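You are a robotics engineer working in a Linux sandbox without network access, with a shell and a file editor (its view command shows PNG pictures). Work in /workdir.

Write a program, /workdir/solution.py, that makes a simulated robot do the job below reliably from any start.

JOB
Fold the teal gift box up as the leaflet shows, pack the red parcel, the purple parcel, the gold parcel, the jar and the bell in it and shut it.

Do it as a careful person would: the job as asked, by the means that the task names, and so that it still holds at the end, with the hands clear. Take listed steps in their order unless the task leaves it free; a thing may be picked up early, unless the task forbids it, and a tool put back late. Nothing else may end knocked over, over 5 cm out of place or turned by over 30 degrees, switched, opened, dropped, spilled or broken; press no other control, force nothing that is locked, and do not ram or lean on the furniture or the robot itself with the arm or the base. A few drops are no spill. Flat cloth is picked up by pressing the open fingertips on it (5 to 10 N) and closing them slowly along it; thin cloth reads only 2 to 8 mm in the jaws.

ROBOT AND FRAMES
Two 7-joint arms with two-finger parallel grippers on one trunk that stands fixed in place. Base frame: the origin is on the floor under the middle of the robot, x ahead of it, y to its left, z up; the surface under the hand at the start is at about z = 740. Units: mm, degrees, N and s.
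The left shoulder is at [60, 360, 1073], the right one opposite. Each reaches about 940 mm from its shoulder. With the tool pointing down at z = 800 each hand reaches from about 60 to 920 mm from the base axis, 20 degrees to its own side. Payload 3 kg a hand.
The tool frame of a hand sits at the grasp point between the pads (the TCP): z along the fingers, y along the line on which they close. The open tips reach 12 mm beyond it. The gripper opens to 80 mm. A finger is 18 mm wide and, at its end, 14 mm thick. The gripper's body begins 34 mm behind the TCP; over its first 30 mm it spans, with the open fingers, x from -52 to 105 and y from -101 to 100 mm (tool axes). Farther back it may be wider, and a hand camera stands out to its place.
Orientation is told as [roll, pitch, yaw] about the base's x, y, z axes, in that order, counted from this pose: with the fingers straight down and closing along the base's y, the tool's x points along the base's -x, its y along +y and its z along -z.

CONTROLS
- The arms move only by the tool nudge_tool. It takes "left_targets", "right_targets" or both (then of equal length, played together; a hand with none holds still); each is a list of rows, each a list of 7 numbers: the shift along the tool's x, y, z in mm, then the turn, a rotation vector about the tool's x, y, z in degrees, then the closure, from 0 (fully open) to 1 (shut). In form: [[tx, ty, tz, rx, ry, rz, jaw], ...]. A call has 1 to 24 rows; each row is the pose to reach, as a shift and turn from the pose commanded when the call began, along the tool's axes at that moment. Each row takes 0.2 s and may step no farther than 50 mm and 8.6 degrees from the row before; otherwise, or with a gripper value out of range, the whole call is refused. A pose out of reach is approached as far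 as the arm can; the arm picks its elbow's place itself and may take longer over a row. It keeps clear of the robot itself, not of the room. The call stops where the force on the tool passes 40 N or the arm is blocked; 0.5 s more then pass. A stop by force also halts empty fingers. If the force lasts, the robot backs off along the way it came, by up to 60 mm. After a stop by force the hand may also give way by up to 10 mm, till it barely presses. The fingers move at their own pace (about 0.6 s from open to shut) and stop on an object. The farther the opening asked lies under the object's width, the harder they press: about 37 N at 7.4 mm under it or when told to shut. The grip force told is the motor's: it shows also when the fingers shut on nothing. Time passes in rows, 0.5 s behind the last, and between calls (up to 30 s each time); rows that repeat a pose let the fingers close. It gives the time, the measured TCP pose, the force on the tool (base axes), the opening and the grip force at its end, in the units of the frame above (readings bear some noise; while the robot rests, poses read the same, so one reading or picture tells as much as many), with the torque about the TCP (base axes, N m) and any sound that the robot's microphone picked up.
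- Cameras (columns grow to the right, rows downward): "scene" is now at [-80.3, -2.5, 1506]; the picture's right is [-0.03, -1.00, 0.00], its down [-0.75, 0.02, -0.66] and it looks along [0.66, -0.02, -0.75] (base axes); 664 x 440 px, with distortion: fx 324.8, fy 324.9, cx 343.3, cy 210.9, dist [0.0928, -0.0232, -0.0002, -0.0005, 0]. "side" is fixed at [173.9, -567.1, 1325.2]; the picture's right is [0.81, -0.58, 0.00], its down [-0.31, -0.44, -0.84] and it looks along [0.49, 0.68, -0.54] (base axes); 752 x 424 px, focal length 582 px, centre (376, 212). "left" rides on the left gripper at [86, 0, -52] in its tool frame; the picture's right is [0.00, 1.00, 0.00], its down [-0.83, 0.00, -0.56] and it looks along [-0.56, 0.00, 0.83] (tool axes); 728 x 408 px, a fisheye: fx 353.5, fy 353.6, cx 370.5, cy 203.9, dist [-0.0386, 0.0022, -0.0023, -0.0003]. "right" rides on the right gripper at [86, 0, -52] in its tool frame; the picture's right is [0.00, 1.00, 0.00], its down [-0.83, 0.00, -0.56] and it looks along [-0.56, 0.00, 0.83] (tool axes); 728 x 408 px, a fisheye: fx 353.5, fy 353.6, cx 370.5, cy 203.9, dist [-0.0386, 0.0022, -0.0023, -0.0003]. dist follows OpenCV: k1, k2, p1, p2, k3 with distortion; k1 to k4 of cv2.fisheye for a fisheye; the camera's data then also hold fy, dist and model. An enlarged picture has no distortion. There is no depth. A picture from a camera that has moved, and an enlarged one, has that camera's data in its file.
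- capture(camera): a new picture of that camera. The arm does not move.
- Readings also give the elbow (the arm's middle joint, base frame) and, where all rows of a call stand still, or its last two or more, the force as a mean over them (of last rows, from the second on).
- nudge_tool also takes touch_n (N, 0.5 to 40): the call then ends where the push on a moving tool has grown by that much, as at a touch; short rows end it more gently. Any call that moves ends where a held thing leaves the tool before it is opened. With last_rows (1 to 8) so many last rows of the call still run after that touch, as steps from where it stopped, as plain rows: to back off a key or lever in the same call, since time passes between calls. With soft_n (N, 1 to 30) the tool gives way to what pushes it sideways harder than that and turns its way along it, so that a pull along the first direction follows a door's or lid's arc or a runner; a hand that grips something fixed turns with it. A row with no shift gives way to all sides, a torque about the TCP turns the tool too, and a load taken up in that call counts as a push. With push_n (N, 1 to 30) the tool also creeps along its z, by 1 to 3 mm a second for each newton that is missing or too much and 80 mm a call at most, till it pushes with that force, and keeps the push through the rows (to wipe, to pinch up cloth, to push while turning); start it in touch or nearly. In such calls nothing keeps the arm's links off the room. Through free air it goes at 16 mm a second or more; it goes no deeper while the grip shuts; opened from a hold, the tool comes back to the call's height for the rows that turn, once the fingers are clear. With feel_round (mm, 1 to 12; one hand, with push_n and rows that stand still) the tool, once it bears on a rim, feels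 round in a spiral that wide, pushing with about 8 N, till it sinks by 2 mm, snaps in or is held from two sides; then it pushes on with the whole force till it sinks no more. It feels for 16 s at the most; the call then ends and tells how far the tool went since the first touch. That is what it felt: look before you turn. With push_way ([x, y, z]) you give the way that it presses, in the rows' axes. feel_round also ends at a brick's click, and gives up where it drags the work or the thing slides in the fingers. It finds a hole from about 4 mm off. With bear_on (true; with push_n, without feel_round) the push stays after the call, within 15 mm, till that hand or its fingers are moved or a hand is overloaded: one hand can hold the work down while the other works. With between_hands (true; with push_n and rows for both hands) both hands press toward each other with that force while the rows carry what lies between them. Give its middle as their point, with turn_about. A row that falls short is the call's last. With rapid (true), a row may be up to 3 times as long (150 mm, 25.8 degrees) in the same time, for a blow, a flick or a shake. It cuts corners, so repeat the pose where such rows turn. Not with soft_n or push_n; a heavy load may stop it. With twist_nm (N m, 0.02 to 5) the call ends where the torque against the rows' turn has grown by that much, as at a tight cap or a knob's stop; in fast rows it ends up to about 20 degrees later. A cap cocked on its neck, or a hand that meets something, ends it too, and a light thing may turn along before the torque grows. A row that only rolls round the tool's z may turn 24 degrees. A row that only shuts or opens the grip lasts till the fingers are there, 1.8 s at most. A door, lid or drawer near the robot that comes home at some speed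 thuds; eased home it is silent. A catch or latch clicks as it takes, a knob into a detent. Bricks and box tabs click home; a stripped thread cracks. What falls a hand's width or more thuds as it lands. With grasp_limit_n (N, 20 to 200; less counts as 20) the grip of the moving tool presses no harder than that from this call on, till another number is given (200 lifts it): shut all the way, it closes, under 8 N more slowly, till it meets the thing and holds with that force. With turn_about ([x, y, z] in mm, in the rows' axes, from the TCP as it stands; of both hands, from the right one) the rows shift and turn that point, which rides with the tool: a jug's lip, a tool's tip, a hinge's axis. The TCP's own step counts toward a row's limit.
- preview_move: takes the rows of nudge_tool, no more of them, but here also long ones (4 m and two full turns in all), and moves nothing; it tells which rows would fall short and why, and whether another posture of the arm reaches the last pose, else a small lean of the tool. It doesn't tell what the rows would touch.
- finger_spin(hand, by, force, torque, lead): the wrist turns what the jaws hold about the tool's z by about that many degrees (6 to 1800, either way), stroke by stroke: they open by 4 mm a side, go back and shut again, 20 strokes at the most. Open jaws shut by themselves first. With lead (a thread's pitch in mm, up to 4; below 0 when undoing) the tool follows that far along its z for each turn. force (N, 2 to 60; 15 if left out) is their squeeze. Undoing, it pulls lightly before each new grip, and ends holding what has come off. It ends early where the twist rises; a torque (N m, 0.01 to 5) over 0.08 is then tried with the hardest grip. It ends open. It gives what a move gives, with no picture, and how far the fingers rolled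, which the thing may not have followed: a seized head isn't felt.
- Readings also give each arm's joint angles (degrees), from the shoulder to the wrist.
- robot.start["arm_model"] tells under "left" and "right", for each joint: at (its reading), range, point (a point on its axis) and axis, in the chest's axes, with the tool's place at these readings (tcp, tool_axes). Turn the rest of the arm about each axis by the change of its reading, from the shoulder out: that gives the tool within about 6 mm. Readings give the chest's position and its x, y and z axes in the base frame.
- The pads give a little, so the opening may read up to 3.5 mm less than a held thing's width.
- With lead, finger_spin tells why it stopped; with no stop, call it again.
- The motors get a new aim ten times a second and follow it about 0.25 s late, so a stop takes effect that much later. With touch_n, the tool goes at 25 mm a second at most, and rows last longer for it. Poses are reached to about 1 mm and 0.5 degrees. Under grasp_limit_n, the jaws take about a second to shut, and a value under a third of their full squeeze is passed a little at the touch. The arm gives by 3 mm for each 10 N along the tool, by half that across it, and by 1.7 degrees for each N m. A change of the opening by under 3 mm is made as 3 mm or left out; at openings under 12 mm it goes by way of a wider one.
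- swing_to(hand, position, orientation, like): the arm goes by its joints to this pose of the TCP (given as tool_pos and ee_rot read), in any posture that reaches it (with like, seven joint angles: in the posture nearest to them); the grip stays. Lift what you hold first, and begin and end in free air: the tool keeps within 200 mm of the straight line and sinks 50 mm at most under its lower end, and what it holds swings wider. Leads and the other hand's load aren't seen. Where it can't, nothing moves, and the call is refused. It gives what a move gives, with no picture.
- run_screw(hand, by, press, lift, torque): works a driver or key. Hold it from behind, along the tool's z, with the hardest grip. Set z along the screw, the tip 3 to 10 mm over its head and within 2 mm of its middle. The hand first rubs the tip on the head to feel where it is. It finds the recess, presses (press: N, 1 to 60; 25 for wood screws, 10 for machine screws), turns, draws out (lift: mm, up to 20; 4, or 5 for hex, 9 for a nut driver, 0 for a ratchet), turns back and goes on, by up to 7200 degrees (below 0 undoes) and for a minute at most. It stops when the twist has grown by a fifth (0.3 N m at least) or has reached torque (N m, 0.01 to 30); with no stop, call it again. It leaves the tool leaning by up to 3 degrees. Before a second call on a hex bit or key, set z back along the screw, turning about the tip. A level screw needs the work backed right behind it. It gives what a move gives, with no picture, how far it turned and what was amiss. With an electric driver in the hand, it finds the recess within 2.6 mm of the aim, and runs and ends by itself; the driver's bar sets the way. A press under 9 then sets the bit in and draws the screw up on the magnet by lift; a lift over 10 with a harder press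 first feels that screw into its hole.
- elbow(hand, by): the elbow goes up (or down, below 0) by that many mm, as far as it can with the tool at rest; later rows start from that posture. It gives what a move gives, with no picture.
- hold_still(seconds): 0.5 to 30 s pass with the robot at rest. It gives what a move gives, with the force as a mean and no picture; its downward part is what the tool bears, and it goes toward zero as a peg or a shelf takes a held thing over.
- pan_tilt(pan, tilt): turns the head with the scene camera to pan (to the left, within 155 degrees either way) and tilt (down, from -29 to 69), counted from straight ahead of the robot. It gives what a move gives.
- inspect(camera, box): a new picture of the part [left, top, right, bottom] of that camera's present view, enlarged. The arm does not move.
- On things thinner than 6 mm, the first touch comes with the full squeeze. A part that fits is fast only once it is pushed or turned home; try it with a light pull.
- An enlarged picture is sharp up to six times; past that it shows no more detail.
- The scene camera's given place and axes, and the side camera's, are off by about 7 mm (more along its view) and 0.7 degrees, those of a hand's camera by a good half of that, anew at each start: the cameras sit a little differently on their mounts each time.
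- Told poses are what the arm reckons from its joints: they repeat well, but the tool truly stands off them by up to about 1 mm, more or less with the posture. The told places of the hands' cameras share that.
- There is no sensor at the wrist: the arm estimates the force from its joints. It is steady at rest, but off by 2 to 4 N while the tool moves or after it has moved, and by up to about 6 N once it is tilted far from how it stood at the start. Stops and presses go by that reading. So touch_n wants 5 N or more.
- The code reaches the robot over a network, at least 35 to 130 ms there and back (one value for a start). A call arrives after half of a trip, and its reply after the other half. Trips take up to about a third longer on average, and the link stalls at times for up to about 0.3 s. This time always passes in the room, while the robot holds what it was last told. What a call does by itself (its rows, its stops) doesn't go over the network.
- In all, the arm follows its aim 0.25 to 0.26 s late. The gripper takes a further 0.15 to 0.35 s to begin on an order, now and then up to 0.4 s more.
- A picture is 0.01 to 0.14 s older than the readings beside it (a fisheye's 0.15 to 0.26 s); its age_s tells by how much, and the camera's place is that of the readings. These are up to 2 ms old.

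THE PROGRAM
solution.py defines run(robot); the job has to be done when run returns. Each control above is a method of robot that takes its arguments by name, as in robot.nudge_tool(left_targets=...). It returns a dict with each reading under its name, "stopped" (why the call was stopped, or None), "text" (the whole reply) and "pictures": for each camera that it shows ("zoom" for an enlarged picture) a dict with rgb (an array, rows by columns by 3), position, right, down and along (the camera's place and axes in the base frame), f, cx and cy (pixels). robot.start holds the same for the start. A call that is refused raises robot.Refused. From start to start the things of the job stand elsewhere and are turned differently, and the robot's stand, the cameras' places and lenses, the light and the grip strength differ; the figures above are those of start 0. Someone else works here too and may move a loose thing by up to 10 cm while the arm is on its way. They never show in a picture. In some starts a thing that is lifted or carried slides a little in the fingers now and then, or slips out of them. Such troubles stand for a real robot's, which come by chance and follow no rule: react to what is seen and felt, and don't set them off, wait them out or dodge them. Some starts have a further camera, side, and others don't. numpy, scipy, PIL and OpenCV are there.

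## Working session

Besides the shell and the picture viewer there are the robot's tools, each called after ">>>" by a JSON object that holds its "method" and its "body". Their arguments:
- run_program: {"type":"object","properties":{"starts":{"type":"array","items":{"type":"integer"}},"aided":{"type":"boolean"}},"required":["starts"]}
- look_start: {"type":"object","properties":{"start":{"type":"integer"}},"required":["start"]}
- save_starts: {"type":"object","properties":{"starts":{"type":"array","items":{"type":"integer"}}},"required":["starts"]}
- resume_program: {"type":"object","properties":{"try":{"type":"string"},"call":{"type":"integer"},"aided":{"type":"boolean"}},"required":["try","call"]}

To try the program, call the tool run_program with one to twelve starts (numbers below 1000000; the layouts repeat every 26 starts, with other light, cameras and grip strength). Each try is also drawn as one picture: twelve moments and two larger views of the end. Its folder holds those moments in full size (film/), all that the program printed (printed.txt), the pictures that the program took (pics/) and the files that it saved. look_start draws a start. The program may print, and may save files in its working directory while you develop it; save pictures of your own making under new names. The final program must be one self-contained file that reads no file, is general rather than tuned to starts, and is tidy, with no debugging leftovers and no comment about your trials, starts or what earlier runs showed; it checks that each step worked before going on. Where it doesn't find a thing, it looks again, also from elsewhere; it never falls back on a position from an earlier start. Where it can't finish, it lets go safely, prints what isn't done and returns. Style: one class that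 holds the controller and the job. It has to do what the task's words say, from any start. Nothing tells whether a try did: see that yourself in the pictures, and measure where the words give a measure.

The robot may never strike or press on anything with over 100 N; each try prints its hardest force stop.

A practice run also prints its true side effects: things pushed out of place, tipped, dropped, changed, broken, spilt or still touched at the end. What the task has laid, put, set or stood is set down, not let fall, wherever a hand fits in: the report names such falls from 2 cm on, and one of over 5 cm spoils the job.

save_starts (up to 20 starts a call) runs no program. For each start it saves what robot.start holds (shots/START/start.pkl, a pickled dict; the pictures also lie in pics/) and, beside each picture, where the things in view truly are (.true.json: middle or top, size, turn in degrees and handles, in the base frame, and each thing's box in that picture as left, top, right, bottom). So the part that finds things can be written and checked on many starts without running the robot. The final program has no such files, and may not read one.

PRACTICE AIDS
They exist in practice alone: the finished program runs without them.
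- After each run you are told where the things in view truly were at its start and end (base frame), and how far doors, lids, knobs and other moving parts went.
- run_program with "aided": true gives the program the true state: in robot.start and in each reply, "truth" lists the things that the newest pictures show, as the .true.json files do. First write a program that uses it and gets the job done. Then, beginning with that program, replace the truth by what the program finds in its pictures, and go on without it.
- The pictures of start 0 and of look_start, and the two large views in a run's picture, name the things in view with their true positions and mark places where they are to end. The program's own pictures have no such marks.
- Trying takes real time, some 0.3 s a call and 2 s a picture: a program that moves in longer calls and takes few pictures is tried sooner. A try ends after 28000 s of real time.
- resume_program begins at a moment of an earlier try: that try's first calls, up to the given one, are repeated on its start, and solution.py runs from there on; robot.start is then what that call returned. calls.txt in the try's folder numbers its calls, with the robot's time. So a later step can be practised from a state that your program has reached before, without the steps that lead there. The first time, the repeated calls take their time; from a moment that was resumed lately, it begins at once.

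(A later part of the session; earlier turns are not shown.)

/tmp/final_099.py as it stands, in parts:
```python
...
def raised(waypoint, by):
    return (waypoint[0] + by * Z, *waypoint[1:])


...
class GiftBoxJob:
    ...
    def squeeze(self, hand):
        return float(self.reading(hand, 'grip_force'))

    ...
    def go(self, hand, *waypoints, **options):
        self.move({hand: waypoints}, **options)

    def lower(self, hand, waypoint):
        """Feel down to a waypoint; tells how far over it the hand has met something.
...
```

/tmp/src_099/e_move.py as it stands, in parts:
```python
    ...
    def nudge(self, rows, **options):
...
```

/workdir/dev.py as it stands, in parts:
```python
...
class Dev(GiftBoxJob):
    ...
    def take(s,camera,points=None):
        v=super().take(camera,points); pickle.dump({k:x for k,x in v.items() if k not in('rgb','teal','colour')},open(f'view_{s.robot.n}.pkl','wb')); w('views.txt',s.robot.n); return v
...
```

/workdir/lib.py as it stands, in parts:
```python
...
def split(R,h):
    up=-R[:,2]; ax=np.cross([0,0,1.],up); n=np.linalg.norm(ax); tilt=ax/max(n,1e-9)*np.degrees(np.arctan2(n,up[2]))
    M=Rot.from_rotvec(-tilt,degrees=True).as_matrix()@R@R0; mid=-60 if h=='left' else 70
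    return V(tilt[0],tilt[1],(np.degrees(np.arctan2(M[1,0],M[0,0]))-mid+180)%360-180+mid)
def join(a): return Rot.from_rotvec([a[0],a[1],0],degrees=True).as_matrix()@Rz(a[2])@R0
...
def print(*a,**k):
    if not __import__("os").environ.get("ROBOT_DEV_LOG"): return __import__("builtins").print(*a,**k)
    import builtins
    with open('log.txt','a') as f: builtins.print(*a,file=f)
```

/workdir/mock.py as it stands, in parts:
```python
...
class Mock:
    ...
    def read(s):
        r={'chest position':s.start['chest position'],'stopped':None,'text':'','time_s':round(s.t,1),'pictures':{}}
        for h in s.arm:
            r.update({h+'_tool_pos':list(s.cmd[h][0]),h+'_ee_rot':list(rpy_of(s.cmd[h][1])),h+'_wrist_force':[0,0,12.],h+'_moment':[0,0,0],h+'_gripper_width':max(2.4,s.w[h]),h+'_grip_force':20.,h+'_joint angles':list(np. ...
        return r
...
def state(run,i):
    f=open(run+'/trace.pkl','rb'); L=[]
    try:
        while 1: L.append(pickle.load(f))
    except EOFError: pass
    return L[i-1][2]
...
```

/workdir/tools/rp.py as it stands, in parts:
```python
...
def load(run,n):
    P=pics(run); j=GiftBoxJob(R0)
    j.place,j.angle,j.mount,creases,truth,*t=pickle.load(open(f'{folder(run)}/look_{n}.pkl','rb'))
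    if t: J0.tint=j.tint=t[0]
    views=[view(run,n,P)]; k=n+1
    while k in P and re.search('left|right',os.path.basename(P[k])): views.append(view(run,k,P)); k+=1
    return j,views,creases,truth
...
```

View /workdir/runs/099_start2000/film.png

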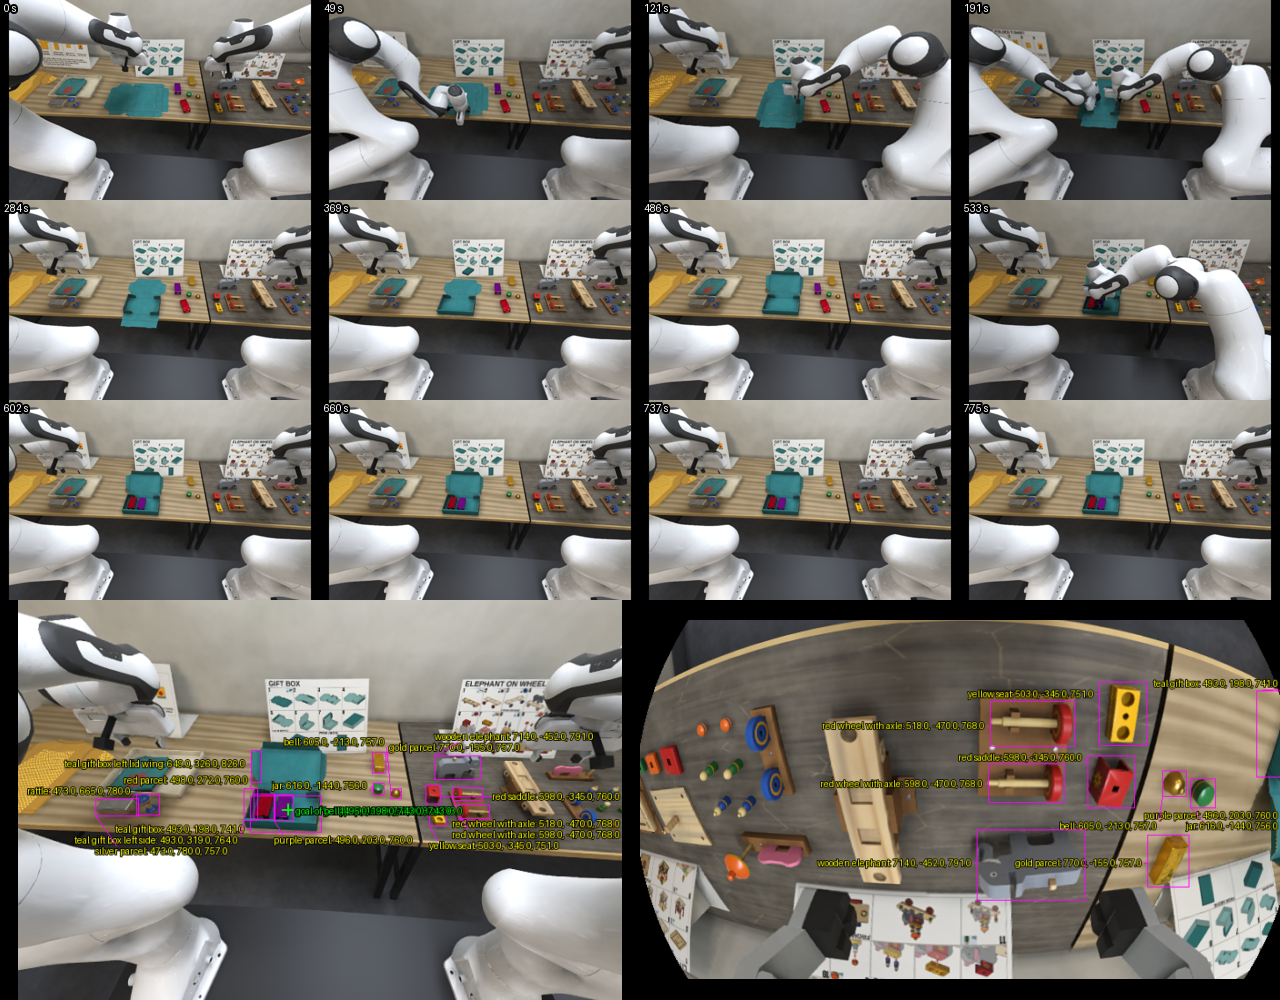

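View /workdir/runs/099_start2009/film.png

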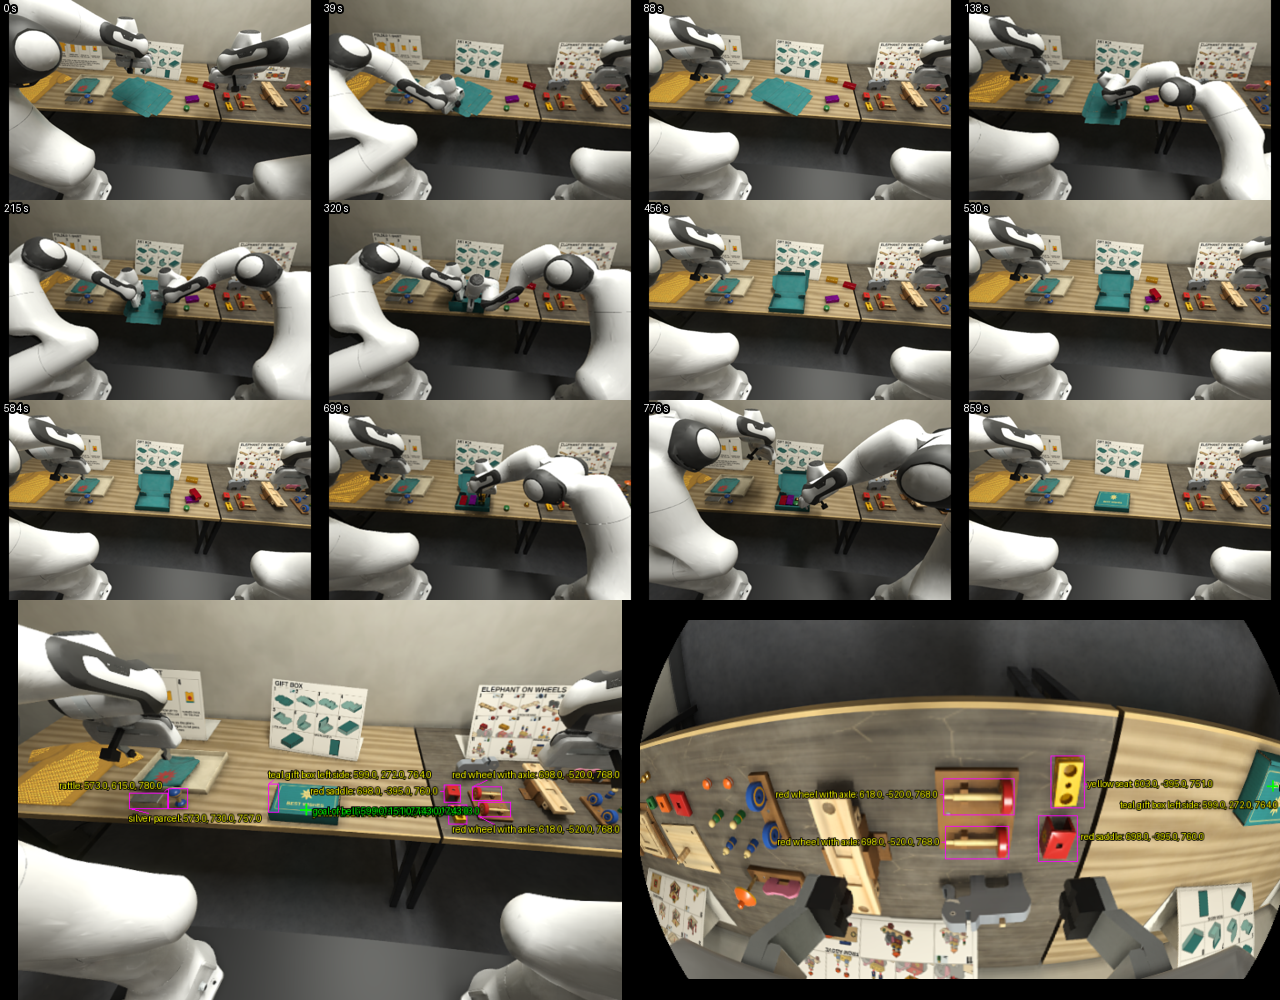

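```bash
cd /workdir; awk '$2>540 && $2<625' runs/099_start2000/calls.txt | tr '\n' ';'; echo; ls runs/099_start2000/pics | grep png | tail -75 | tr '\n' ' '
```

```text
365 542.2 s nudge_tool;366 542.2 s capture;367 544.8 s nudge_tool;368 546.5 s nudge_tool;369 548.9 s nudge_tool;370 548.9 s capture;371 550.5 s nudge_tool;372 550.5 s capture;373 553.4 s nudge_tool;374 554.5 s nudge_tool;375 556.0 s nudge_tool;376 556.8 s nudge_tool;377 559.4 s nudge_tool;378 563.7 s nudge_tool;379 563.8 s inspect;380 563.8 s capture;381 563.9 s capture;382 566.0 s nudge_tool;383 569.3 s nudge_tool;384 569.4 s capture;385 570.8 s nudge_tool;386 570.8 s capture;387 573.6 s nudge_tool;388 575.0 s nudge_tool;389 576.5 s nudge_tool;390 579.1 s nudge_tool;391 582.7 s nudge_tool;392 582.7 s inspect;393 582.8 s capture;394 582.9 s capture;395 584.2 s nudge_tool;396 587.5 s nudge_tool;397 587.6 s capture;398 589.0 s nudge_tool;399 589.0 s capture;400 591.9 s nudge_tool;401 593.2 s nudge_tool;402 594.6 s nudge_tool;403 597.1 s nudge_tool;404 601.7 s nudge_tool;405 601.7 s inspect;406 601.8 s capture;407 601.9 s capture;408 602.5 s capture;409 604.5 s nudge_tool;410 608.0 s nudge_tool;411 608.1 s capture;412 609.5 s nudge_tool;413 609.5 s capture;414 612.3 s nudge_tool;415 613.7 s nudge_tool;416 615.2 s nudge_tool;417 617.8 s nudge_tool;418 621.4 s nudge_tool;419 621.4 s inspect;420 621.5 s capture;421 621.6 s capture;422 622.9 s nudge_tool;
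```

```bash
cd /workdir; cp solution.py /tmp/final_099.py; cat > solution.py <<'E'
import sys; sys.path.insert(0,'/workdir')
from dev import *
def run(robot):
    s=Dev(robot,371)
    def show(t):
        r=s.state; g=s.robot.truth.get('gold parcel')
        print(t, r['time_s'], r['right_tool_pos'], r['right_wrist_force'], 'w',r['right_gripper_width'],'g',r['right_grip_force'], r['stopped'], g and {k:g[k] for k in g if k not in('box','name')})
    show('start'); s.take('right'); show('pic')
    print(s.state['right_ee_rot'])
    grasp=raised(s.aim[1],-33)
    print(s.lower(1,grasp)); show('low')
    s.go(1,*[(*grasp[:2],56)]*2); s.take('right'); show('56')
    held=*grasp[:2],46.4
    s.go(1,held,held,held); s.take('right'); show('held')
    s.go(1,raised(held,6),raised(held,25),raised(held,56)); s.take('right'); show('up')
    z=(*s.aim[-1][:2],0); s.go(-1,z,z,z,z,z); print('strength',s.squeeze(-1))
E
```

```text
(no output)
```

>>> {"method": "resume_program", "body": {"try": "099_start2000", "call": 371, "aided": true}}

```text
start 2000: the program ran to its end; ended at 553 s after 10 calls; force stops 6, the hardest at 41 N; side effects: none; picture: runs/100_start2000/film.png
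truly, at the start (base frame, mm): teal gift box middle [567.0, 182.0, 741.0], turned 1.0 degrees; red parcel middle [500.0, -109.0, 757.0], turned 17.0 degrees; teal gift box inside top [567.0, 184.0, 743.0], turned 1.0 degrees; purple parcel middle [672.0, -56.0, 757.0], turned -176.0 degrees; gold parcel middle [770.0, -175.0, 757.0], turned -176.0 degrees; jar middle [616.0, -144.0, 756.0], turned 100.0 degrees; bell middle [605.0, -213.0, 757.0], turned -113.0 degrees; red saddle middle [598.0, -345.0, 760.0], turned -5.0 degrees; yellow seat middle [503.0, -345.0, 751.0], turned 3.0 degrees; teal gift box back wall middle [565.0, 279.0, 741.0], turned to -0.0 degrees (shut 90.0, open 0.0); red wheel with axle middle [518.0, -470.0, 768.0], turned -69.0 degrees; red wheel with axle middle [598.0, -470.0, 768.0], turned -69.0 degrees; teal gift box lid middle [564.0, 370.0, 741.0], turned to 0.0 degrees (shut 90.0, open 0.0); wooden elephant middle [714.0, -452.0, 791.0], turned -86.0 degrees; teal gift box left back ear middle [421.0, 276.0, 741.0], turned to 0.0 degrees (shut 90.0, open 0.0); teal gift box right back ear middle [709.0, 281.0, 741.0], turned to 0.0 degrees (shut 90.0, open 0.0)
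truly, at the end (base frame, mm): teal gift box middle [527.0, 234.0, 741.0], turned -92.0 degrees; red parcel middle [505.0, 275.0, 760.0], turned -2.0 degrees; teal gift box inside top [529.0, 234.0, 743.0], turned -92.0 degrees; purple parcel middle [497.0, 204.0, 761.0], turned 179.0 degrees; gold parcel middle [770.0, -170.0, 757.0], turned -176.0 degrees; jar middle [616.0, -144.0, 756.0], turned 100.0 degrees; bell middle [605.0, -213.0, 757.0], turned -113.0 degrees; red saddle middle [598.0, -345.0, 760.0], turned -5.0 degrees; wooden elephant middle [714.0, -452.0, 791.0], turned -86.0 degrees; teal gift box right lid wing middle [713.0, 93.0, 742.0], turned to 1.2 degrees (shut 90.0, open 0.0); rattle middle [473.0, 665.0, 780.0], turned -90.0 degrees; teal gift box right back ear middle [617.0, 88.0, 748.0], turned to 0.2 degrees (shut 90.0, open 0.0); wish box leaflet middle [935.0, 110.0, 873.0], turned -88.0 degrees; red wheel with axle middle [598.0, -470.0, 768.0], turned -69.0 degrees; yellow seat middle [503.0, -345.0, 751.0], turned 3.0 degrees; teal gift box left front ear middle [433.0, 381.0, 750.0], turned to 0.1 degrees (shut 90.0, open 0.0)
truly, parts that move: teal gift box back wall turns from 90 (shut) to 0 (open) degrees: -0 at the start, -1.3 to 0.5 on the way, 0 at the end; teal gift box lid turns from 90 (shut) to 0 (open) degrees: 0 at the start, -0.1 to 0.2 on the way, -0 at the end; teal gift box left back ear turns from 90 (shut) to 0 (open) degrees: 0 at the start, 0 to 0.1 on the way, -0 at the end; teal gift box right back ear turns from 90 (shut) to 0 (open) degrees: 0 at the start, 0 to 0.2 on the way, 0.2 at the end; teal gift box lid flap turns from 90 (shut) to 0 (open) degrees: 0 at the start, 0 to 0 on the way, 0 at the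 end; teal gift box left lid wing turns from 90 (shut) to 0 (open) degrees: 0 at the start, 0 to 1.2 on the way, 1.1 at the end; teal gift box left side turns from 90 (shut) to 0 (open) degrees: 0 at the start, 0 to 108.3 on the way, 21 at the end; teal gift box front wall turns from 90 (shut) to 0 (open) degrees: -0 at the start, -0 to 140.7 on the way, 21.4 at the end
start 542.1 [772.2, -172.2, 803.8] [-0.4, 0.2, 0.1] w 72.0 g 0.0 None {'centre': [770.0, -175.0, 757.0], 'size': [101.0, 50.0, 34.0], 'yaw': -176.0, 'tilt': 0, 'foot_top_z': [740.0, 774.0]}
pic 542.1 [772.2, -172.2, 803.8] [-0.4, 0.2, 0.1] w 72.0 g 0.0 None {'centre': [770.0, -175.0, 757.0], 'size': [101.0, 50.0, 34.0], 'yaw': -176.0, 'tilt': 0, 'foot_top_z': [740.0, 774.0]}
[0.0, 0.0, 3.8]
0.0
low 545.2 [772.5, -171.8, 770.8] [-0.1, 0.9, -0.1] w 72.0 g 0.0 None {'centre': [770.0, -175.0, 757.0], 'size': [101.0, 50.0, 34.0], 'yaw': -176.0, 'tilt': 0, 'foot_top_z': [740.0, 774.0]}
56 546.4 [772.5, -171.9, 770.8] [-0.1, 0.8, 0.0] w 56.0 g 0.2 None {'centre': [770.0, -175.0, 757.0], 'size': [101.0, 50.0, 34.0], 'yaw': -176.0, 'tilt': 0, 'foot_top_z': [740.0, 774.0]}
held 548.0 [772.5, -171.9, 770.9] [-0.1, 1.0, -0.2] w 47.9 g 11.8 None {'centre': [770.0, -172.0, 757.0], 'size': [101.0, 50.0, 34.0], 'yaw': -176.0, 'tilt': 0, 'foot_top_z': [740.0, 774.0]}
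up 550.0 [772.5, -172.4, 827.0] [-0.9, -0.2, 0.3] w 46.7 g 0.0 None {'centre': [770.0, -170.0, 757.0], 'size': [101.0, 50.0, 34.0], 'yaw': -176.0, 'tilt': 0, 'foot_top_z': [740.0, 774.0]}
strength 23.7
```

```bash
cd /workdir; python - <<'E'
from PIL import Image
ns=['408','423','436','557']
ims=[Image.open(f'runs/099_start2000/pics/{n}_right.png').crop((214,100,530,408)).resize((632,616)) for n in ns]
m=Image.new('RGB',(1264,1232))
for i,im in enumerate(ims): m.paste(im,((i%2)*632,(i//2)*616))
m.save('view/g.png')
E
sed -n 372,378p runs/099_start2000/calls.txt; cat runs/099_start2000/pics/408_right.json | head -c 600
```

```text
372 550.5 s capture
373 553.4 s nudge_tool
374 554.5 s nudge_tool
375 556.0 s nudge_tool
376 556.8 s nudge_tool
377 559.4 s nudge_tool
378 563.7 s nudge_tool
{"position": [686.6, -178.0, 856.4], "right": [-0.0705, 0.9975, 0.0], "down": [0.8273, 0.0585, 0.5588], "along": [0.5574, 0.0395, -0.8293], "f": 353.5, "cx": 370.5, "cy": 203.9, "fy": 353.6, "dist": [-0.0386, 0.0022, -0.0023, -0.0003], "model": "fisheye", "age_s": 0.16}
```

View /workdir/view/g.png

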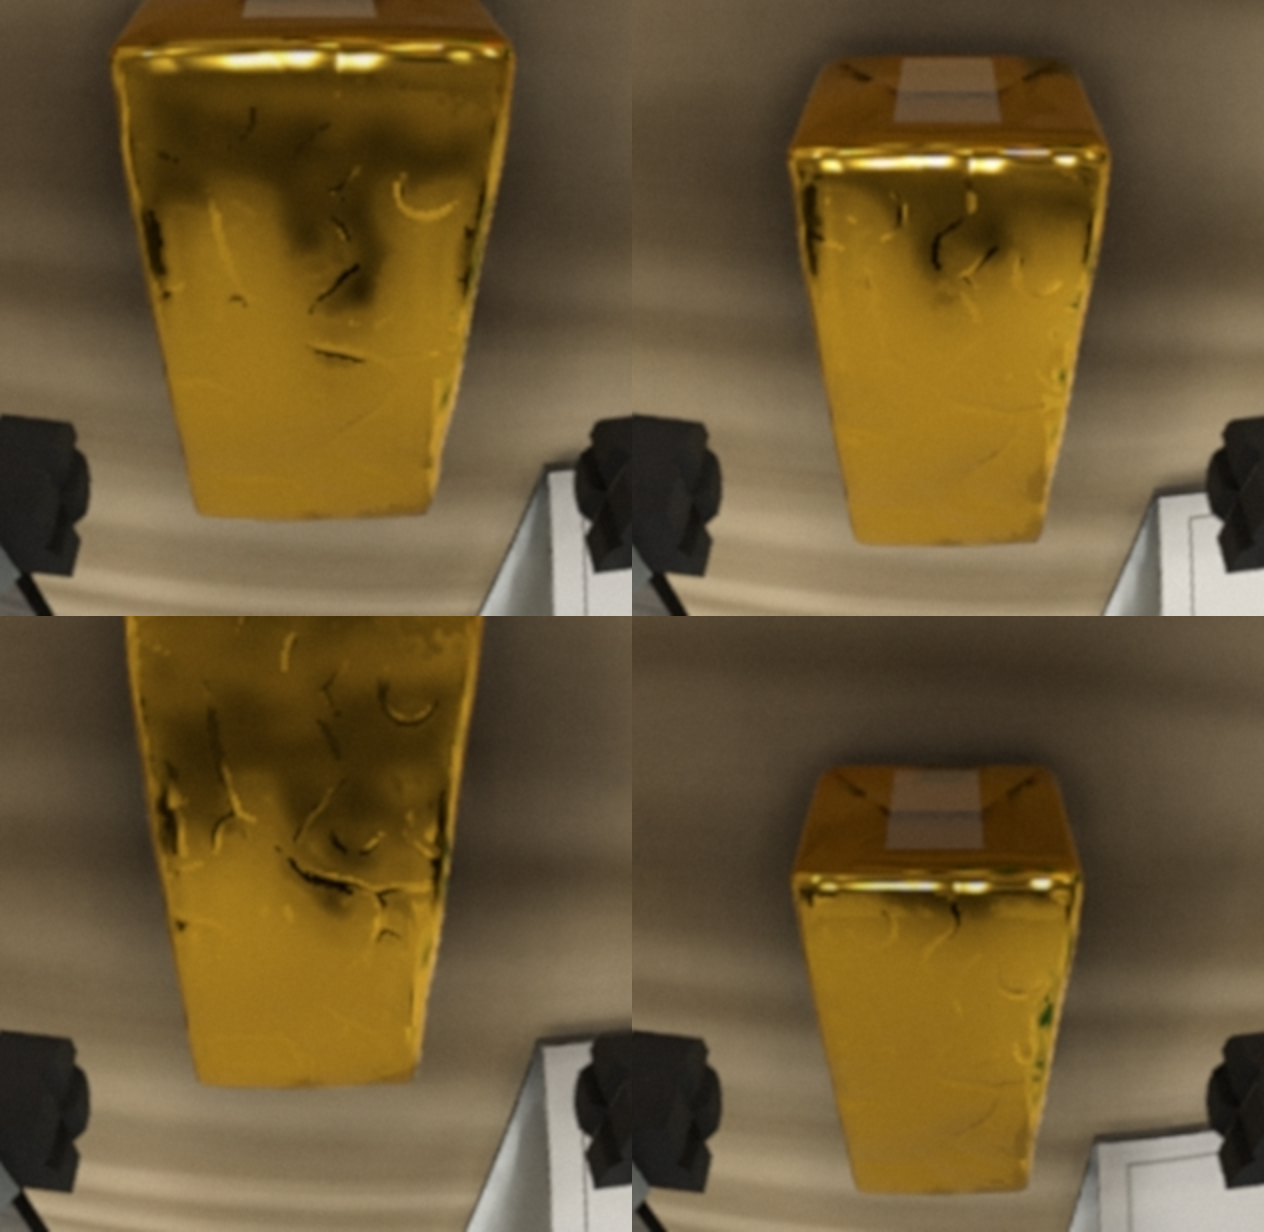

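```bash
cd /workdir; awk '$2>486 && $2<560 {printf "%s %.1f %s;", $1, $2-p, $4} {p=$2}' runs/099_start2000/calls.txt; echo; grep -h "pick:" runs/098_start2/full.txt | cut -c1-150 | head -30
```

```text
317 1.4 nudge_tool;318 3.3 nudge_tool;319 0.1 capture;320 1.6 nudge_tool;321 0.0 capture;322 2.8 nudge_tool;323 1.4 nudge_tool;324 2.2 nudge_tool;325 1.2 nudge_tool;326 2.9 nudge_tool;327 0.1 inspect;328 0.0 capture;329 0.1 capture;330 0.1 capture;331 2.0 nudge_tool;332 0.1 inspect;333 0.0 capture;334 0.1 capture;335 0.1 capture;336 4.1 nudge_tool;337 0.9 nudge_tool;338 1.2 nudge_tool;339 1.8 nudge_tool;340 0.0 capture;341 2.2 nudge_tool;342 1.0 nudge_tool;343 1.9 nudge_tool;344 0.0 capture;345 1.4 nudge_tool;346 0.1 capture;347 2.8 nudge_tool;348 1.4 nudge_tool;349 2.0 nudge_tool;350 1.4 nudge_tool;351 0.7 nudge_tool;352 2.6 nudge_tool;353 0.0 inspect;354 0.1 capture;355 0.0 capture;356 0.2 capture;357 1.7 nudge_tool;358 0.0 inspect;359 0.1 capture;360 0.0 capture;361 0.2 capture;362 4.0 nudge_tool;363 1.0 nudge_tool;364 1.9 nudge_tool;365 2.3 nudge_tool;366 0.0 capture;367 2.6 nudge_tool;368 1.7 nudge_tool;369 2.4 nudge_tool;370 0.0 capture;371 1.6 nudge_tool;372 0.0 capture;373 2.9 nudge_tool;374 1.1 nudge_tool;375 1.5 nudge_tool;376 0.8 nudge_tool;377 2.6 nudge_tool;
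#297 t490 pick:1373 R(285 -19 64) F(0 -1 -1) w71.6 g0 q(7 24 24 136 -24 24 54) RS92 RF90 RB89 RW52 WT82 IW97 FW89 BW40
#300 t494 pick:1379 R(284 -18 31) F(0 -2 0) w55.6 g0 q(11 29 20 134 -28 20 56) RS92 RF90 RB89 RW52 IW97 WT82 FW89 BW40
#301 t496 pick:1380 R(284 -18 31) F(0 -2 0) w48.3 g8 q(11 29 20 134 -28 20 56) RS92 RF90 RB89 RW52 IW97 WT82 FW89 BW40
#302 t497 pick:1382 R(285 -18 87) F(1 -0 -2) w48.3 g8 q(6 20 26 137 -20 26 51) RS92 RF90 RB89 RW52 WT82 IW97 FW89 BW40
#322 t519 pick:1373 R(363 320 64) F(2 -0 -1) w72.1 g0 q(2 66 24 58 -25 61 -11) RW52 LW52 LS92 RB89
#325 t523 pick:1379 R(363 320 31) F(0 -1 -0) w55.9 g0 q(3 70 23 55 -25 59 -11) RW52 LW52 LS92 RB89
#326 t524 pick:1380 R(363 320 31) F(0 -1 -0) w48.1 g10 q(2 70 23 55 -25 59 -11) RW52 LW52 LS92 RB89
#327 t526 pick:1382 R(364 319 86) F(1 -0 -2) w48.1 g10 q(2 63 24 59 -24 62 -11) RW52 LW52 LS92 RB89
#347 t547 pick:1373 R(370 166 64) F(-0 -1 -2) w72.1 g0 q(-1 38 19 108 -20 37 35) RW52 RB89 RS92 LW52
#357 t560 pick:1373 R(318 161 64) F(1 -1 -1) w72.1 g0 q(3 40 20 105 -21 39 38) RW52 RB89 RS92 LID0 RF90 BW40 FL59
#360 t565 pick:1379 R(317 161 31) F(-1 -1 -0) w55.9 g0 q(5 44 19 103 -22 36 39) RW52 RB89 RS92 LID0 RF90 BW40 FL59
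#361 t567 pick:1380 R(317 161 31) F(-1 -1 0) w48.3 g9 q(5 44 19 103 -22 36 39) RW52 RB89 RS92 LID0 RF90 BW40 FL59
#362 t568 pick:1382 R(317 161 87) F(-1 -1 -2) w48.3 g9 q(3 38 21 105 -19 41 37) RW52 RB89 RS92 LID0 FL59 RF90 BW40
#382 t589 pick:1373 R(473 -25 64) F(-0 -1 -1) w63.1 g0 q(-17 15 25 151 -23 17 -24) LW52 RS92
#385 t594 pick:1379 R(473 -25 29) F(-0 -0 -2) w46.9 g0 q(-11 22 17 149 -31 12 -18) LW52 RS92
#386 t595 pick:1380 R(473 -25 30) F(-0 0 -2) w40.0 g14 q(-11 21 17 149 -31 12 -18) LW52 RS92
#387 t596 pick:1382 R(473 -25 86) F(0 -1 -2) w40.0 g14 q(-20 11 30 152 -16 19 -29) LW52 RS92
#407 t618 pick:1373 R(391 -56 65) F(-0 -0 -0) w33.8 g0 q(-1 14 22 152 -19 16 -26) RS92 RF90 RB89 RW52
#410 t621 pick:1379 R(391 -56 39) F(0 -1 -0) w17.9 g0 q(3 19 16 151 -25 12 -22) RS92 RF90 RB89 RW52
#411 t623 pick:1380 R(391 -56 39) F(0 -0 0) w10.5 g20 q(3 19 16 151 -25 12 -22) RS92 RF90 RB89 RW52
#412 t624 pick:1382 R(391 -56 94) F(-1 -1 -2) w10.5 g20 q(-5 8 28 153 -11 20 -32) RS92 RF90 RB89 RW52
```

```bash
cd /workdir; cat > /tmp/grips.py <<'E'
import pickle,glob,sys,numpy as np
def trace(run):
    out=[]
    with open(f'/workdir/runs/{run}/trace.pkl','rb') as f:
        while True:
            try: out.append(pickle.load(f))
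            except EOFError: return out
import os
for run in sorted(os.path.basename(p) for p in glob.glob('/workdir/runs/0[89]*') if os.path.exists(p+'/trace.pkl')):
    try: T=trace(run)
    except Exception as e: continue
    st=max([max(r.get('left_grip_force',0),r.get('right_grip_force',0)) for *_,r in T] or [0])
    o=[]
    for i,(n,tag,name,k,r) in enumerate(T):
        if tag.startswith('pick') and name=='nudge_tool':
            for h in('left','right'):
                t=k.get(h+'_targets')
                if t and len(t)==3 and abs(np.array(t)[:,:6]).max()<1e-6 and 40<80*(1-t[0][6])<49:
                    r2=T[i+1][4] if i+1<len(T) else r
                    o.append(f"{80*(1-t[0][6]):.1f}>{r[h+'_gripper_width']:.1f}/{r[h+'_grip_force']:.1f}>{r2[h+'_gripper_width']:.1f}/{r2[h+'_grip_force']:.1f}")
    if o: print(run,f'{st:.0f}',' '.join(o))
E
python /tmp/grips.py | cut -c1-260
```

```text
094_start1029 35 46.2>48.2/10.6>48.2/10.7 46.2>48.2/9.6>48.2/9.5 46.2>48.2/9.4>48.2/9.4
094_start1036 34 46.2>47.9/10.5>47.9/10.6 46.2>47.9/12.0>47.9/12.0 46.2>48.2/10.4>48.2/11.2
094_start11 23 45.6>48.3/10.8>48.1/10.3 45.6>48.3/9.8>48.3/10.5
094_start14 40 46.5>48.4/7.3>48.4/6.8 46.5>48.2/8.6>48.2/8.7 46.5>48.2/8.6>48.2/8.5
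094_start18 24 45.7>48.4/10.0>48.4/9.7 45.7>48.4/10.5>48.4/10.1 45.7>48.0/11.0>48.0/10.9
094_start24 31 46.0>48.1/13.0>48.1/13.0 46.0>48.1/12.8>47.8/12.3 46.0>47.8/12.0>47.8/12.1
094_start3 39 46.4>48.0/12.6>48.0/13.3 46.4>48.0/10.8>48.0/11.2 46.4>48.0/11.1>48.0/10.2
094_start53 25 45.7>48.0/11.5>48.0/11.2 45.7>48.0/9.1>48.0/9.2 45.7>48.0/8.8>48.0/9.3 45.7>48.0/9.9>48.0/10.0 45.7>48.0/9.3>48.0/9.6 45.7>48.0/10.7>48.0/10.9
094_start6 30 46.0>48.4/8.2>48.4/7.7 46.0>48.4/6.8>48.4/6.6 46.0>49.2/10.9>48.4/8.0 46.0>48.4/7.3>48.4/7.3
094_start7 46 46.8>48.4/7.9>48.4/8.4 46.8>48.1/11.2>48.1/11.4 46.8>49.3/15.6>46.1/0.1 46.8>49.6/17.0>48.1/10.2 46.3>47.0/5.2>47.0/4.8
094_start8 45 46.7>48.0/9.4>48.0/9.2 46.7>47.8/8.3>47.8/9.1 46.7>48.0/11.4>48.0/10.5
098_start1018 40 46.5>47.8/12.7>47.8/12.6 46.5>48.1/12.8>48.1/12.5 46.5>48.1/10.9>48.1/11.0
098_start1029 35 46.2>48.2/10.2>48.2/10.3 46.2>48.2/9.9>45.5/0.2 46.2>48.2/10.0>48.2/9.9 46.2>48.2/9.4>48.2/9.6
098_start11 23 45.6>48.3/9.3>48.3/9.0 45.6>48.3/10.2>48.3/10.6 45.6>49.2/11.3>47.1/7.0 45.3>46.9/5.0>46.9/4.8
098_start12 26 45.8>48.5/7.1>48.5/6.8 45.8>48.5/6.8>48.5/7.2 45.8>48.5/7.3>48.5/7.3 45.8>49.8/9.8>45.5/0.0 45.8>48.8/9.6>48.8/9.3 45.8>48.5/6.9>48.5/6.3
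098_start13 42 46.6>48.3/9.3>48.3/9.7
098_start15 42 46.6>48.2/7.0>48.2/7.4 46.6>48.2/9.7>48.2/9.4 46.6>48.2/8.8>48.2/8.6
098_start16 23 45.6>48.3/8.2>48.3/8.7 45.6>48.3/7.7>48.3/8.1 45.6>48.3/8.4>48.3/8.2
098_start2 30 46.0>48.3/8.4>48.3/8.3 46.0>48.1/10.3>48.1/10.4 46.0>48.3/9.0>48.3/8.9
098_start20 34 46.2>48.1/9.5>48.1/9.2 46.2>48.1/9.0>48.1/9.4 46.2>48.1/9.2>48.1/9.4 46.2>48.1/9.4>48.1/9.5 46.2>49.2/15.8>47.7/7.3 45.9>47.4/4.7>47.4/4.3
098_start22 25 45.7>48.2/8.5>48.2/9.3 45.7>48.2/8.5>48.2/8.5 45.7>48.2/9.7>48.2/9.6
098_start5 29 46.0>48.2/6.8>48.2/7.0 46.0>48.2/7.0>48.2/7.0 46.0>48.2/7.5>48.2/6.9
098_start7 46 46.8>48.4/7.8>48.4/6.9 46.8>48.1/9.3>48.1/9.1 46.8>49.3/17.2>48.1/11.5 46.3>47.0/4.7>47.0/4.6
```

```bash
cd /workdir; grep -n "grasp_limit\|strength" final.py; cat > /tmp/grips2.py <<'E'
exec(open('/tmp/grips.py').read().split('import os')[0])
import os
for run in sorted(os.path.basename(p) for p in glob.glob('/workdir/runs/09[48]*') if os.path.exists(p+'/trace.pkl')):
    T=trace(run)
    o=[]
    for h in('left','right'):
        v=sorted([(r.get(h+'_grip_force',0),r.get(h+'_gripper_width',0),tag) for n,tag,_,_,r in T],reverse=True)
        o.append(f'{h[0]} {v[0][0]:.1f} w{v[0][1]:.1f} {v[0][2]} 5th {v[4][0]:.1f}')
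    print(run,*o)
E
python /tmp/grips2.py; cat > solution.py <<'E'
import sys; sys.path.insert(0,'/workdir')
from dev import *
def run(robot):
    s=Dev(robot,371)
    def show(t):
        r=s.state
        print(t, r['time_s'], 'w',r['right_gripper_width'],'g',r['right_grip_force'], r['stopped'])
    up=raised(s.aim[1],40)
    for w in (0,0,56,46.4,56,47.5,56,45,72):
        s.go(1,*[(*up[:2],w)]*3); show(f'air {w}')
    grasp=raised(s.aim[1],-73)
    s.lower(1,grasp)
    for w in (48.5,48,47.5,47,46.5,46,45.7,45.4,45,44.5,44,43.5,43):
        s.go(1,*[(*grasp[:2],56)]*2)
        s.go(1,*[(*grasp[:2],w)]*3); show(f'on {w}')
E
```

```text
163:        self.strength = 20
550:        self.strength = max(self.strength, *map(self.squeeze, HAND))
1373:        The parcels are frail, so the opening asked allows for the gripper's strength.
1382:        held = *grasp[:2], min(gentle + (self.strength - 30) / 20, self.narrowest[name] - 1.8)
094_start1029 l 34.6 w2.6 fold_wing:1204 5th 34.4 r 34.9 w9.2 raise_back:1179 5th 34.3
094_start1036 l 33.8 w2.9 raise_back:1184 5th 33.3 r 33.8 w2.2 prise:917 5th 33.4
094_start11 l 22.7 w7.4 prise:911 5th 22.5 r 22.6 w17.7 prise:910 5th 22.4
094_start14 l 39.5 w2.6 fold_wing:1205 5th 39.2 r 39.7 w2.6 fold_wing:1205 5th 39.3
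094_start16 l 0.2 w61.9 back_off:629 5th 0.1 r 0.2 w80.0 station:706 5th 0.1
094_start18 l 23.5 w2.7 fold_wing:1205 5th 23.2 r 23.7 w2.7 fold_wing:1200 5th 23.3
094_start24 l 30.8 w2.7 fold_wing:1204 5th 30.4 r 30.4 w9.2 take_tray:825 5th 30.3
094_start3 l 38.7 w2.5 fold_lid:1219 5th 38.4 r 38.5 w9.2 raise_back:1179 5th 38.3
094_start53 l 24.6 w2.8 fold_wing:1204 5th 24.4 r 24.7 w9.3 slide:832 5th 24.4
094_start6 l 29.8 w2.8 fold_lid:1220 5th 29.2 r 29.9 w2.4 prise:916 5th 29.4
094_start7 l 45.6 w2.6 fold_lid:1218 5th 45.1 r 45.6 w9.0 fold_lid:1218 5th 45.3
094_start8 l 44.6 w2.6 fold_lid:1221 5th 44.1 r 44.7 w9.1 raise_back:1184 5th 44.5
098_start1018 l 39.5 w2.6 fold_wing:1228 5th 39.3 r 39.8 w9.3 slide:848 5th 39.2
098_start1029 l 34.7 w2.6 fold_wing:1229 5th 34.4 r 34.7 w2.6 fold_wing:1228 5th 34.2
098_start11 l 22.5 w2.8 raise_back:1208 5th 22.3 r 22.6 w17.5 prise:929 5th 22.3
098_start12 l 25.6 w2.8 raise_back:1207 5th 25.2 r 25.8 w16.5 lock_front:1125 5th 25.4
098_start13 l 0.2 w80.0 back_off:642 5th 0.1 r 42.2 w4.8 prise:930 5th 42.1
098_start15 l 41.4 w2.5 raise_back:1207 5th 41.3 r 41.7 w4.7 prise:930 5th 41.2
098_start16 l 22.6 w2.9 fold_wing:1229 5th 22.4 r 22.6 w2.7 fold_wing:1229 5th 22.3
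098_start2 l 29.7 w2.7 fold_wing:1224 5th 29.1 r 29.7 w2.7 fold_wing:1228 5th 29.4
098_start20 l 33.5 w2.6 fold_wing:1228 5th 33.0 r 33.7 w9.2 raise_back:1193 5th 33.5
098_start22 l 24.6 w2.8 fold_wing:1228 5th 24.2 r 24.7 w9.4 raise_back:1202 5th 24.3
098_start5 l 29.4 w3.2 prise:936 5th 29.3 r 29.4 w23.0 lock_front:1125 5th 29.3
098_start7 l 45.2 w2.6 raise_back:1208 5th 45.1 r 45.7 w2.6 fold_wing:1228 5th 45.3
```

>>> {"method": "resume_program", "body": {"try": "099_start2000", "call": 371, "aided": true}}

```text
start 2000: the program crashed; ended at 556 s after 10 calls; force stops 0; side effects: none; picture: runs/101_start2000/film.png
truly, at the start (base frame, mm): teal gift box middle [567.0, 182.0, 741.0], turned 1.0 degrees; red parcel middle [500.0, -109.0, 757.0], turned 17.0 degrees; teal gift box inside top [567.0, 184.0, 743.0], turned 1.0 degrees; purple parcel middle [672.0, -56.0, 757.0], turned -176.0 degrees; gold parcel middle [770.0, -175.0, 757.0], turned -176.0 degrees; jar middle [616.0, -144.0, 756.0], turned 100.0 degrees; bell middle [605.0, -213.0, 757.0], turned -113.0 degrees; red saddle middle [598.0, -345.0, 760.0], turned -5.0 degrees; yellow seat middle [503.0, -345.0, 751.0], turned 3.0 degrees; teal gift box back wall middle [565.0, 279.0, 741.0], turned to -0.0 degrees (shut 90.0, open 0.0); red wheel with axle middle [518.0, -470.0, 768.0], turned -69.0 degrees; red wheel with axle middle [598.0, -470.0, 768.0], turned -69.0 degrees; teal gift box lid middle [564.0, 370.0, 741.0], turned to 0.0 degrees (shut 90.0, open 0.0); wooden elephant middle [714.0, -452.0, 791.0], turned -86.0 degrees; teal gift box left back ear middle [421.0, 276.0, 741.0], turned to 0.0 degrees (shut 90.0, open 0.0); teal gift box right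 back ear middle [709.0, 281.0, 741.0], turned to 0.0 degrees (shut 90.0, open 0.0)
truly, at the end (base frame, mm): teal gift box middle [527.0, 234.0, 741.0], turned -92.0 degrees; red parcel middle [505.0, 275.0, 760.0], turned -2.0 degrees; teal gift box inside top [529.0, 234.0, 743.0], turned -92.0 degrees; purple parcel middle [497.0, 204.0, 761.0], turned 179.0 degrees; gold parcel middle [770.0, -175.0, 757.0], turned -176.0 degrees; jar middle [616.0, -144.0, 756.0], turned 100.0 degrees; bell middle [605.0, -213.0, 757.0], turned -113.0 degrees; red saddle middle [598.0, -345.0, 760.0], turned -5.0 degrees; wooden elephant middle [714.0, -452.0, 791.0], turned -86.0 degrees; teal gift box right lid wing middle [713.0, 93.0, 742.0], turned to 1.2 degrees (shut 90.0, open 0.0); rattle middle [473.0, 665.0, 780.0], turned -90.0 degrees; teal gift box right back ear middle [617.0, 88.0, 748.0], turned to 0.2 degrees (shut 90.0, open 0.0); wish box leaflet middle [935.0, 110.0, 873.0], turned -88.0 degrees; red wheel with axle middle [598.0, -470.0, 768.0], turned -69.0 degrees; yellow seat middle [503.0, -345.0, 751.0], turned 3.0 degrees; teal gift box left front ear middle [433.0, 381.0, 750.0], turned to 0.1 degrees (shut 90.0, open 0.0)
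truly, parts that move: teal gift box back wall turns from 90 (shut) to 0 (open) degrees: -0 at the start, -0 to -0 on the way, -0 at the end; teal gift box lid turns from 90 (shut) to 0 (open) degrees: 0 at the start, 0 to 0 on the way, 0 at the end; teal gift box left back ear turns from 90 (shut) to 0 (open) degrees: 0 at the start, 0 to 0 on the way, 0 at the end; teal gift box right back ear turns from 90 (shut) to 0 (open) degrees: 0 at the start, 0 to 0.2 on the way, 0.2 at the end; teal gift box right lid wing turns from 90 (shut) to 0 (open) degrees: 1.2 at the start, 1.2 to 1.2 on the way, 1.2 at the end; teal gift box left front ear turns from 90 (shut) to 0 (open) degrees: 0.1 at the start, 0.1 to 0.1 on the way, 0.1 at the end
air 0 544.0 w 0.0 g 34.9 None
air 0 545.1 w 0.0 g 35.0 None
air 56 546.9 w 56.4 g 0.1 None
air 46.4 548.5 w 46.4 g 0.1 None
air 56 549.8 w 56.4 g 0.0 None
air 47.5 551.2 w 47.3 g 0.0 None
air 56 552.7 w 56.4 g 0.0 None
air 45 554.3 w 45.4 g 0.2 None
air 72 555.9 w 72.4 g 0.1 None
Traceback (most recent call last):
  File "solution.py", line 12, in run
    s.lower(1,grasp)
    ~~~~~~~^^^^^^^^^
  File "/workdir/final.py", line 583, in lower
    self.nudge(self.rows({hand: [waypoint]}, 3, 8), touch_n=9)
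    ~~~~~~~~~~^^^^^^^^^^^^^^^^^^^^^^^^^^^^^^^^^^^^^^^^^^^^^^^^
  File "/workdir/final.py", line 548, in nudge
    self.state = self.robot.nudge_tool(**targets, **options)
                 ~~~~~~~~~~~~~~~~~~~~~^^^^^^^^^^^^^^^^^^^^^^
  File "/workdir/dev.py", line 30, in call
    try: r=getattr(s.r,name)(**k)
           ~~~~~~~~~~~~~~~~~^^^^^
Refused: the rows must be a list of 1 to 24 entries
```

```bash
cd /workdir; cat > solution.py <<'E'
import sys; sys.path.insert(0,'/workdir')
from dev import *
def run(robot):
    s=Dev(robot,371)
    def show(t):
        r=s.state
        print(t, r['time_s'], 'w',r['right_gripper_width'],'g',r['right_grip_force'], r['stopped'])
    grasp=raised(s.aim[1],-33)
    s.lower(1,grasp)
    for w in (48.5,48,47.5,47,46.5,46.25,46.25,46.25,46.25,46,45.7,45.4,45,44.5,44,43.5,43):
        s.go(1,*[(*grasp[:2],56)]*2)
        s.nudge({1:[(*grasp[:2],w)]*3}); show(f'on {w}')
E
```

```text
(no output)
```

>>> {"method": "resume_program", "body": {"try": "099_start2000", "call": 371, "aided": true}}

```text
start 2000: the program ran to its end; ended at 592 s after 35 calls; force stops 0; side effects: wish parcel gold broken; picture: runs/102_start2000/film.png
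truly, at the start (base frame, mm): teal gift box middle [567.0, 182.0, 741.0], turned 1.0 degrees; red parcel middle [500.0, -109.0, 757.0], turned 17.0 degrees; teal gift box inside top [567.0, 184.0, 743.0], turned 1.0 degrees; purple parcel middle [672.0, -56.0, 757.0], turned -176.0 degrees; gold parcel middle [770.0, -175.0, 757.0], turned -176.0 degrees; jar middle [616.0, -144.0, 756.0], turned 100.0 degrees; bell middle [605.0, -213.0, 757.0], turned -113.0 degrees; red saddle middle [598.0, -345.0, 760.0], turned -5.0 degrees; yellow seat middle [503.0, -345.0, 751.0], turned 3.0 degrees; teal gift box back wall middle [565.0, 279.0, 741.0], turned to -0.0 degrees (shut 90.0, open 0.0); red wheel with axle middle [518.0, -470.0, 768.0], turned -69.0 degrees; red wheel with axle middle [598.0, -470.0, 768.0], turned -69.0 degrees; teal gift box lid middle [564.0, 370.0, 741.0], turned to 0.0 degrees (shut 90.0, open 0.0); wooden elephant middle [714.0, -452.0, 791.0], turned -86.0 degrees; teal gift box left back ear middle [421.0, 276.0, 741.0], turned to 0.0 degrees (shut 90.0, open 0.0); teal gift box right back ear middle [709.0, 281.0, 741.0], turned to 0.0 degrees (shut 90.0, open 0.0)
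truly, at the end (base frame, mm): teal gift box middle [527.0, 234.0, 741.0], turned -92.0 degrees; red parcel middle [505.0, 275.0, 760.0], turned -2.0 degrees; teal gift box inside top [529.0, 234.0, 743.0], turned -92.0 degrees; purple parcel middle [497.0, 204.0, 761.0], turned 179.0 degrees; gold parcel middle [770.0, -172.0, 757.0], turned -176.0 degrees; jar middle [616.0, -144.0, 756.0], turned 100.0 degrees; bell middle [605.0, -213.0, 757.0], turned -113.0 degrees; red saddle middle [598.0, -345.0, 760.0], turned -5.0 degrees; teal gift box right lid wing middle [713.0, 93.0, 742.0], turned to 1.2 degrees (shut 90.0, open 0.0); wooden elephant middle [714.0, -452.0, 791.0], turned -86.0 degrees; rattle middle [473.0, 665.0, 780.0], turned -90.0 degrees; teal gift box right back ear middle [617.0, 88.0, 748.0], turned to 0.2 degrees (shut 90.0, open 0.0); red wheel with axle middle [598.0, -470.0, 768.0], turned -69.0 degrees; yellow seat middle [503.0, -345.0, 751.0], turned 3.0 degrees; wish box leaflet middle [935.0, 110.0, 873.0], turned -88.0 degrees; teal gift box left front ear middle [433.0, 381.0, 750.0], turned to 0.1 degrees (shut 90.0, open 0.0)
truly, parts that move: teal gift box back wall turns from 90 (shut) to 0 (open) degrees: -0 at the start, -0 to -0 on the way, -0 at the end; teal gift box lid turns from 90 (shut) to 0 (open) degrees: 0 at the start, 0 to 0 on the way, 0 at the end; teal gift box left back ear turns from 90 (shut) to 0 (open) degrees: 0 at the start, 0 to 0 on the way, 0 at the end; teal gift box right back ear turns from 90 (shut) to 0 (open) degrees: 0 at the start, 0 to 0.2 on the way, 0.2 at the end; teal gift box right lid wing turns from 90 (shut) to 0 (open) degrees: 1.2 at the start, 1.2 to 1.2 on the way, 1.2 at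 the end; teal gift box left front ear turns from 90 (shut) to 0 (open) degrees: 0.1 at the start, 0.1 to 0.1 on the way, 0.1 at the end
on 48.5 548.0 w 48.3 g 8.5 None
on 48 551.1 w 48.3 g 7.9 None
on 47.5 554.0 w 48.3 g 8.2 None
on 47 556.7 w 48.1 g 11.0 None
on 46.5 559.6 w 47.9 g 12.3 None
on 46.25 562.2 w 47.7 g 11.9 None
on 46.25 565.0 w 42.8 g 26.8 stopped in row 3 (right hand): the held thing left the tool; the commanded pose is now the measured one
on 46.25 567.5 w 46.4 g 0.1 None
on 46.25 570.0 w 46.4 g 0.1 None
on 46 572.8 w 46.4 g 0.1 None
on 45.7 575.7 w 45.4 g 0.0 None
on 45.4 578.4 w 45.4 g 0.1 None
on 45 581.0 w 45.4 g 0.0 None
on 44.5 583.9 w 44.5 g 0.1 None
on 44 586.6 w 44.5 g 0.1 None
on 43.5 589.4 w 43.3 g 0.0 None
on 43 592.3 w 43.3 g 0.1 None
```

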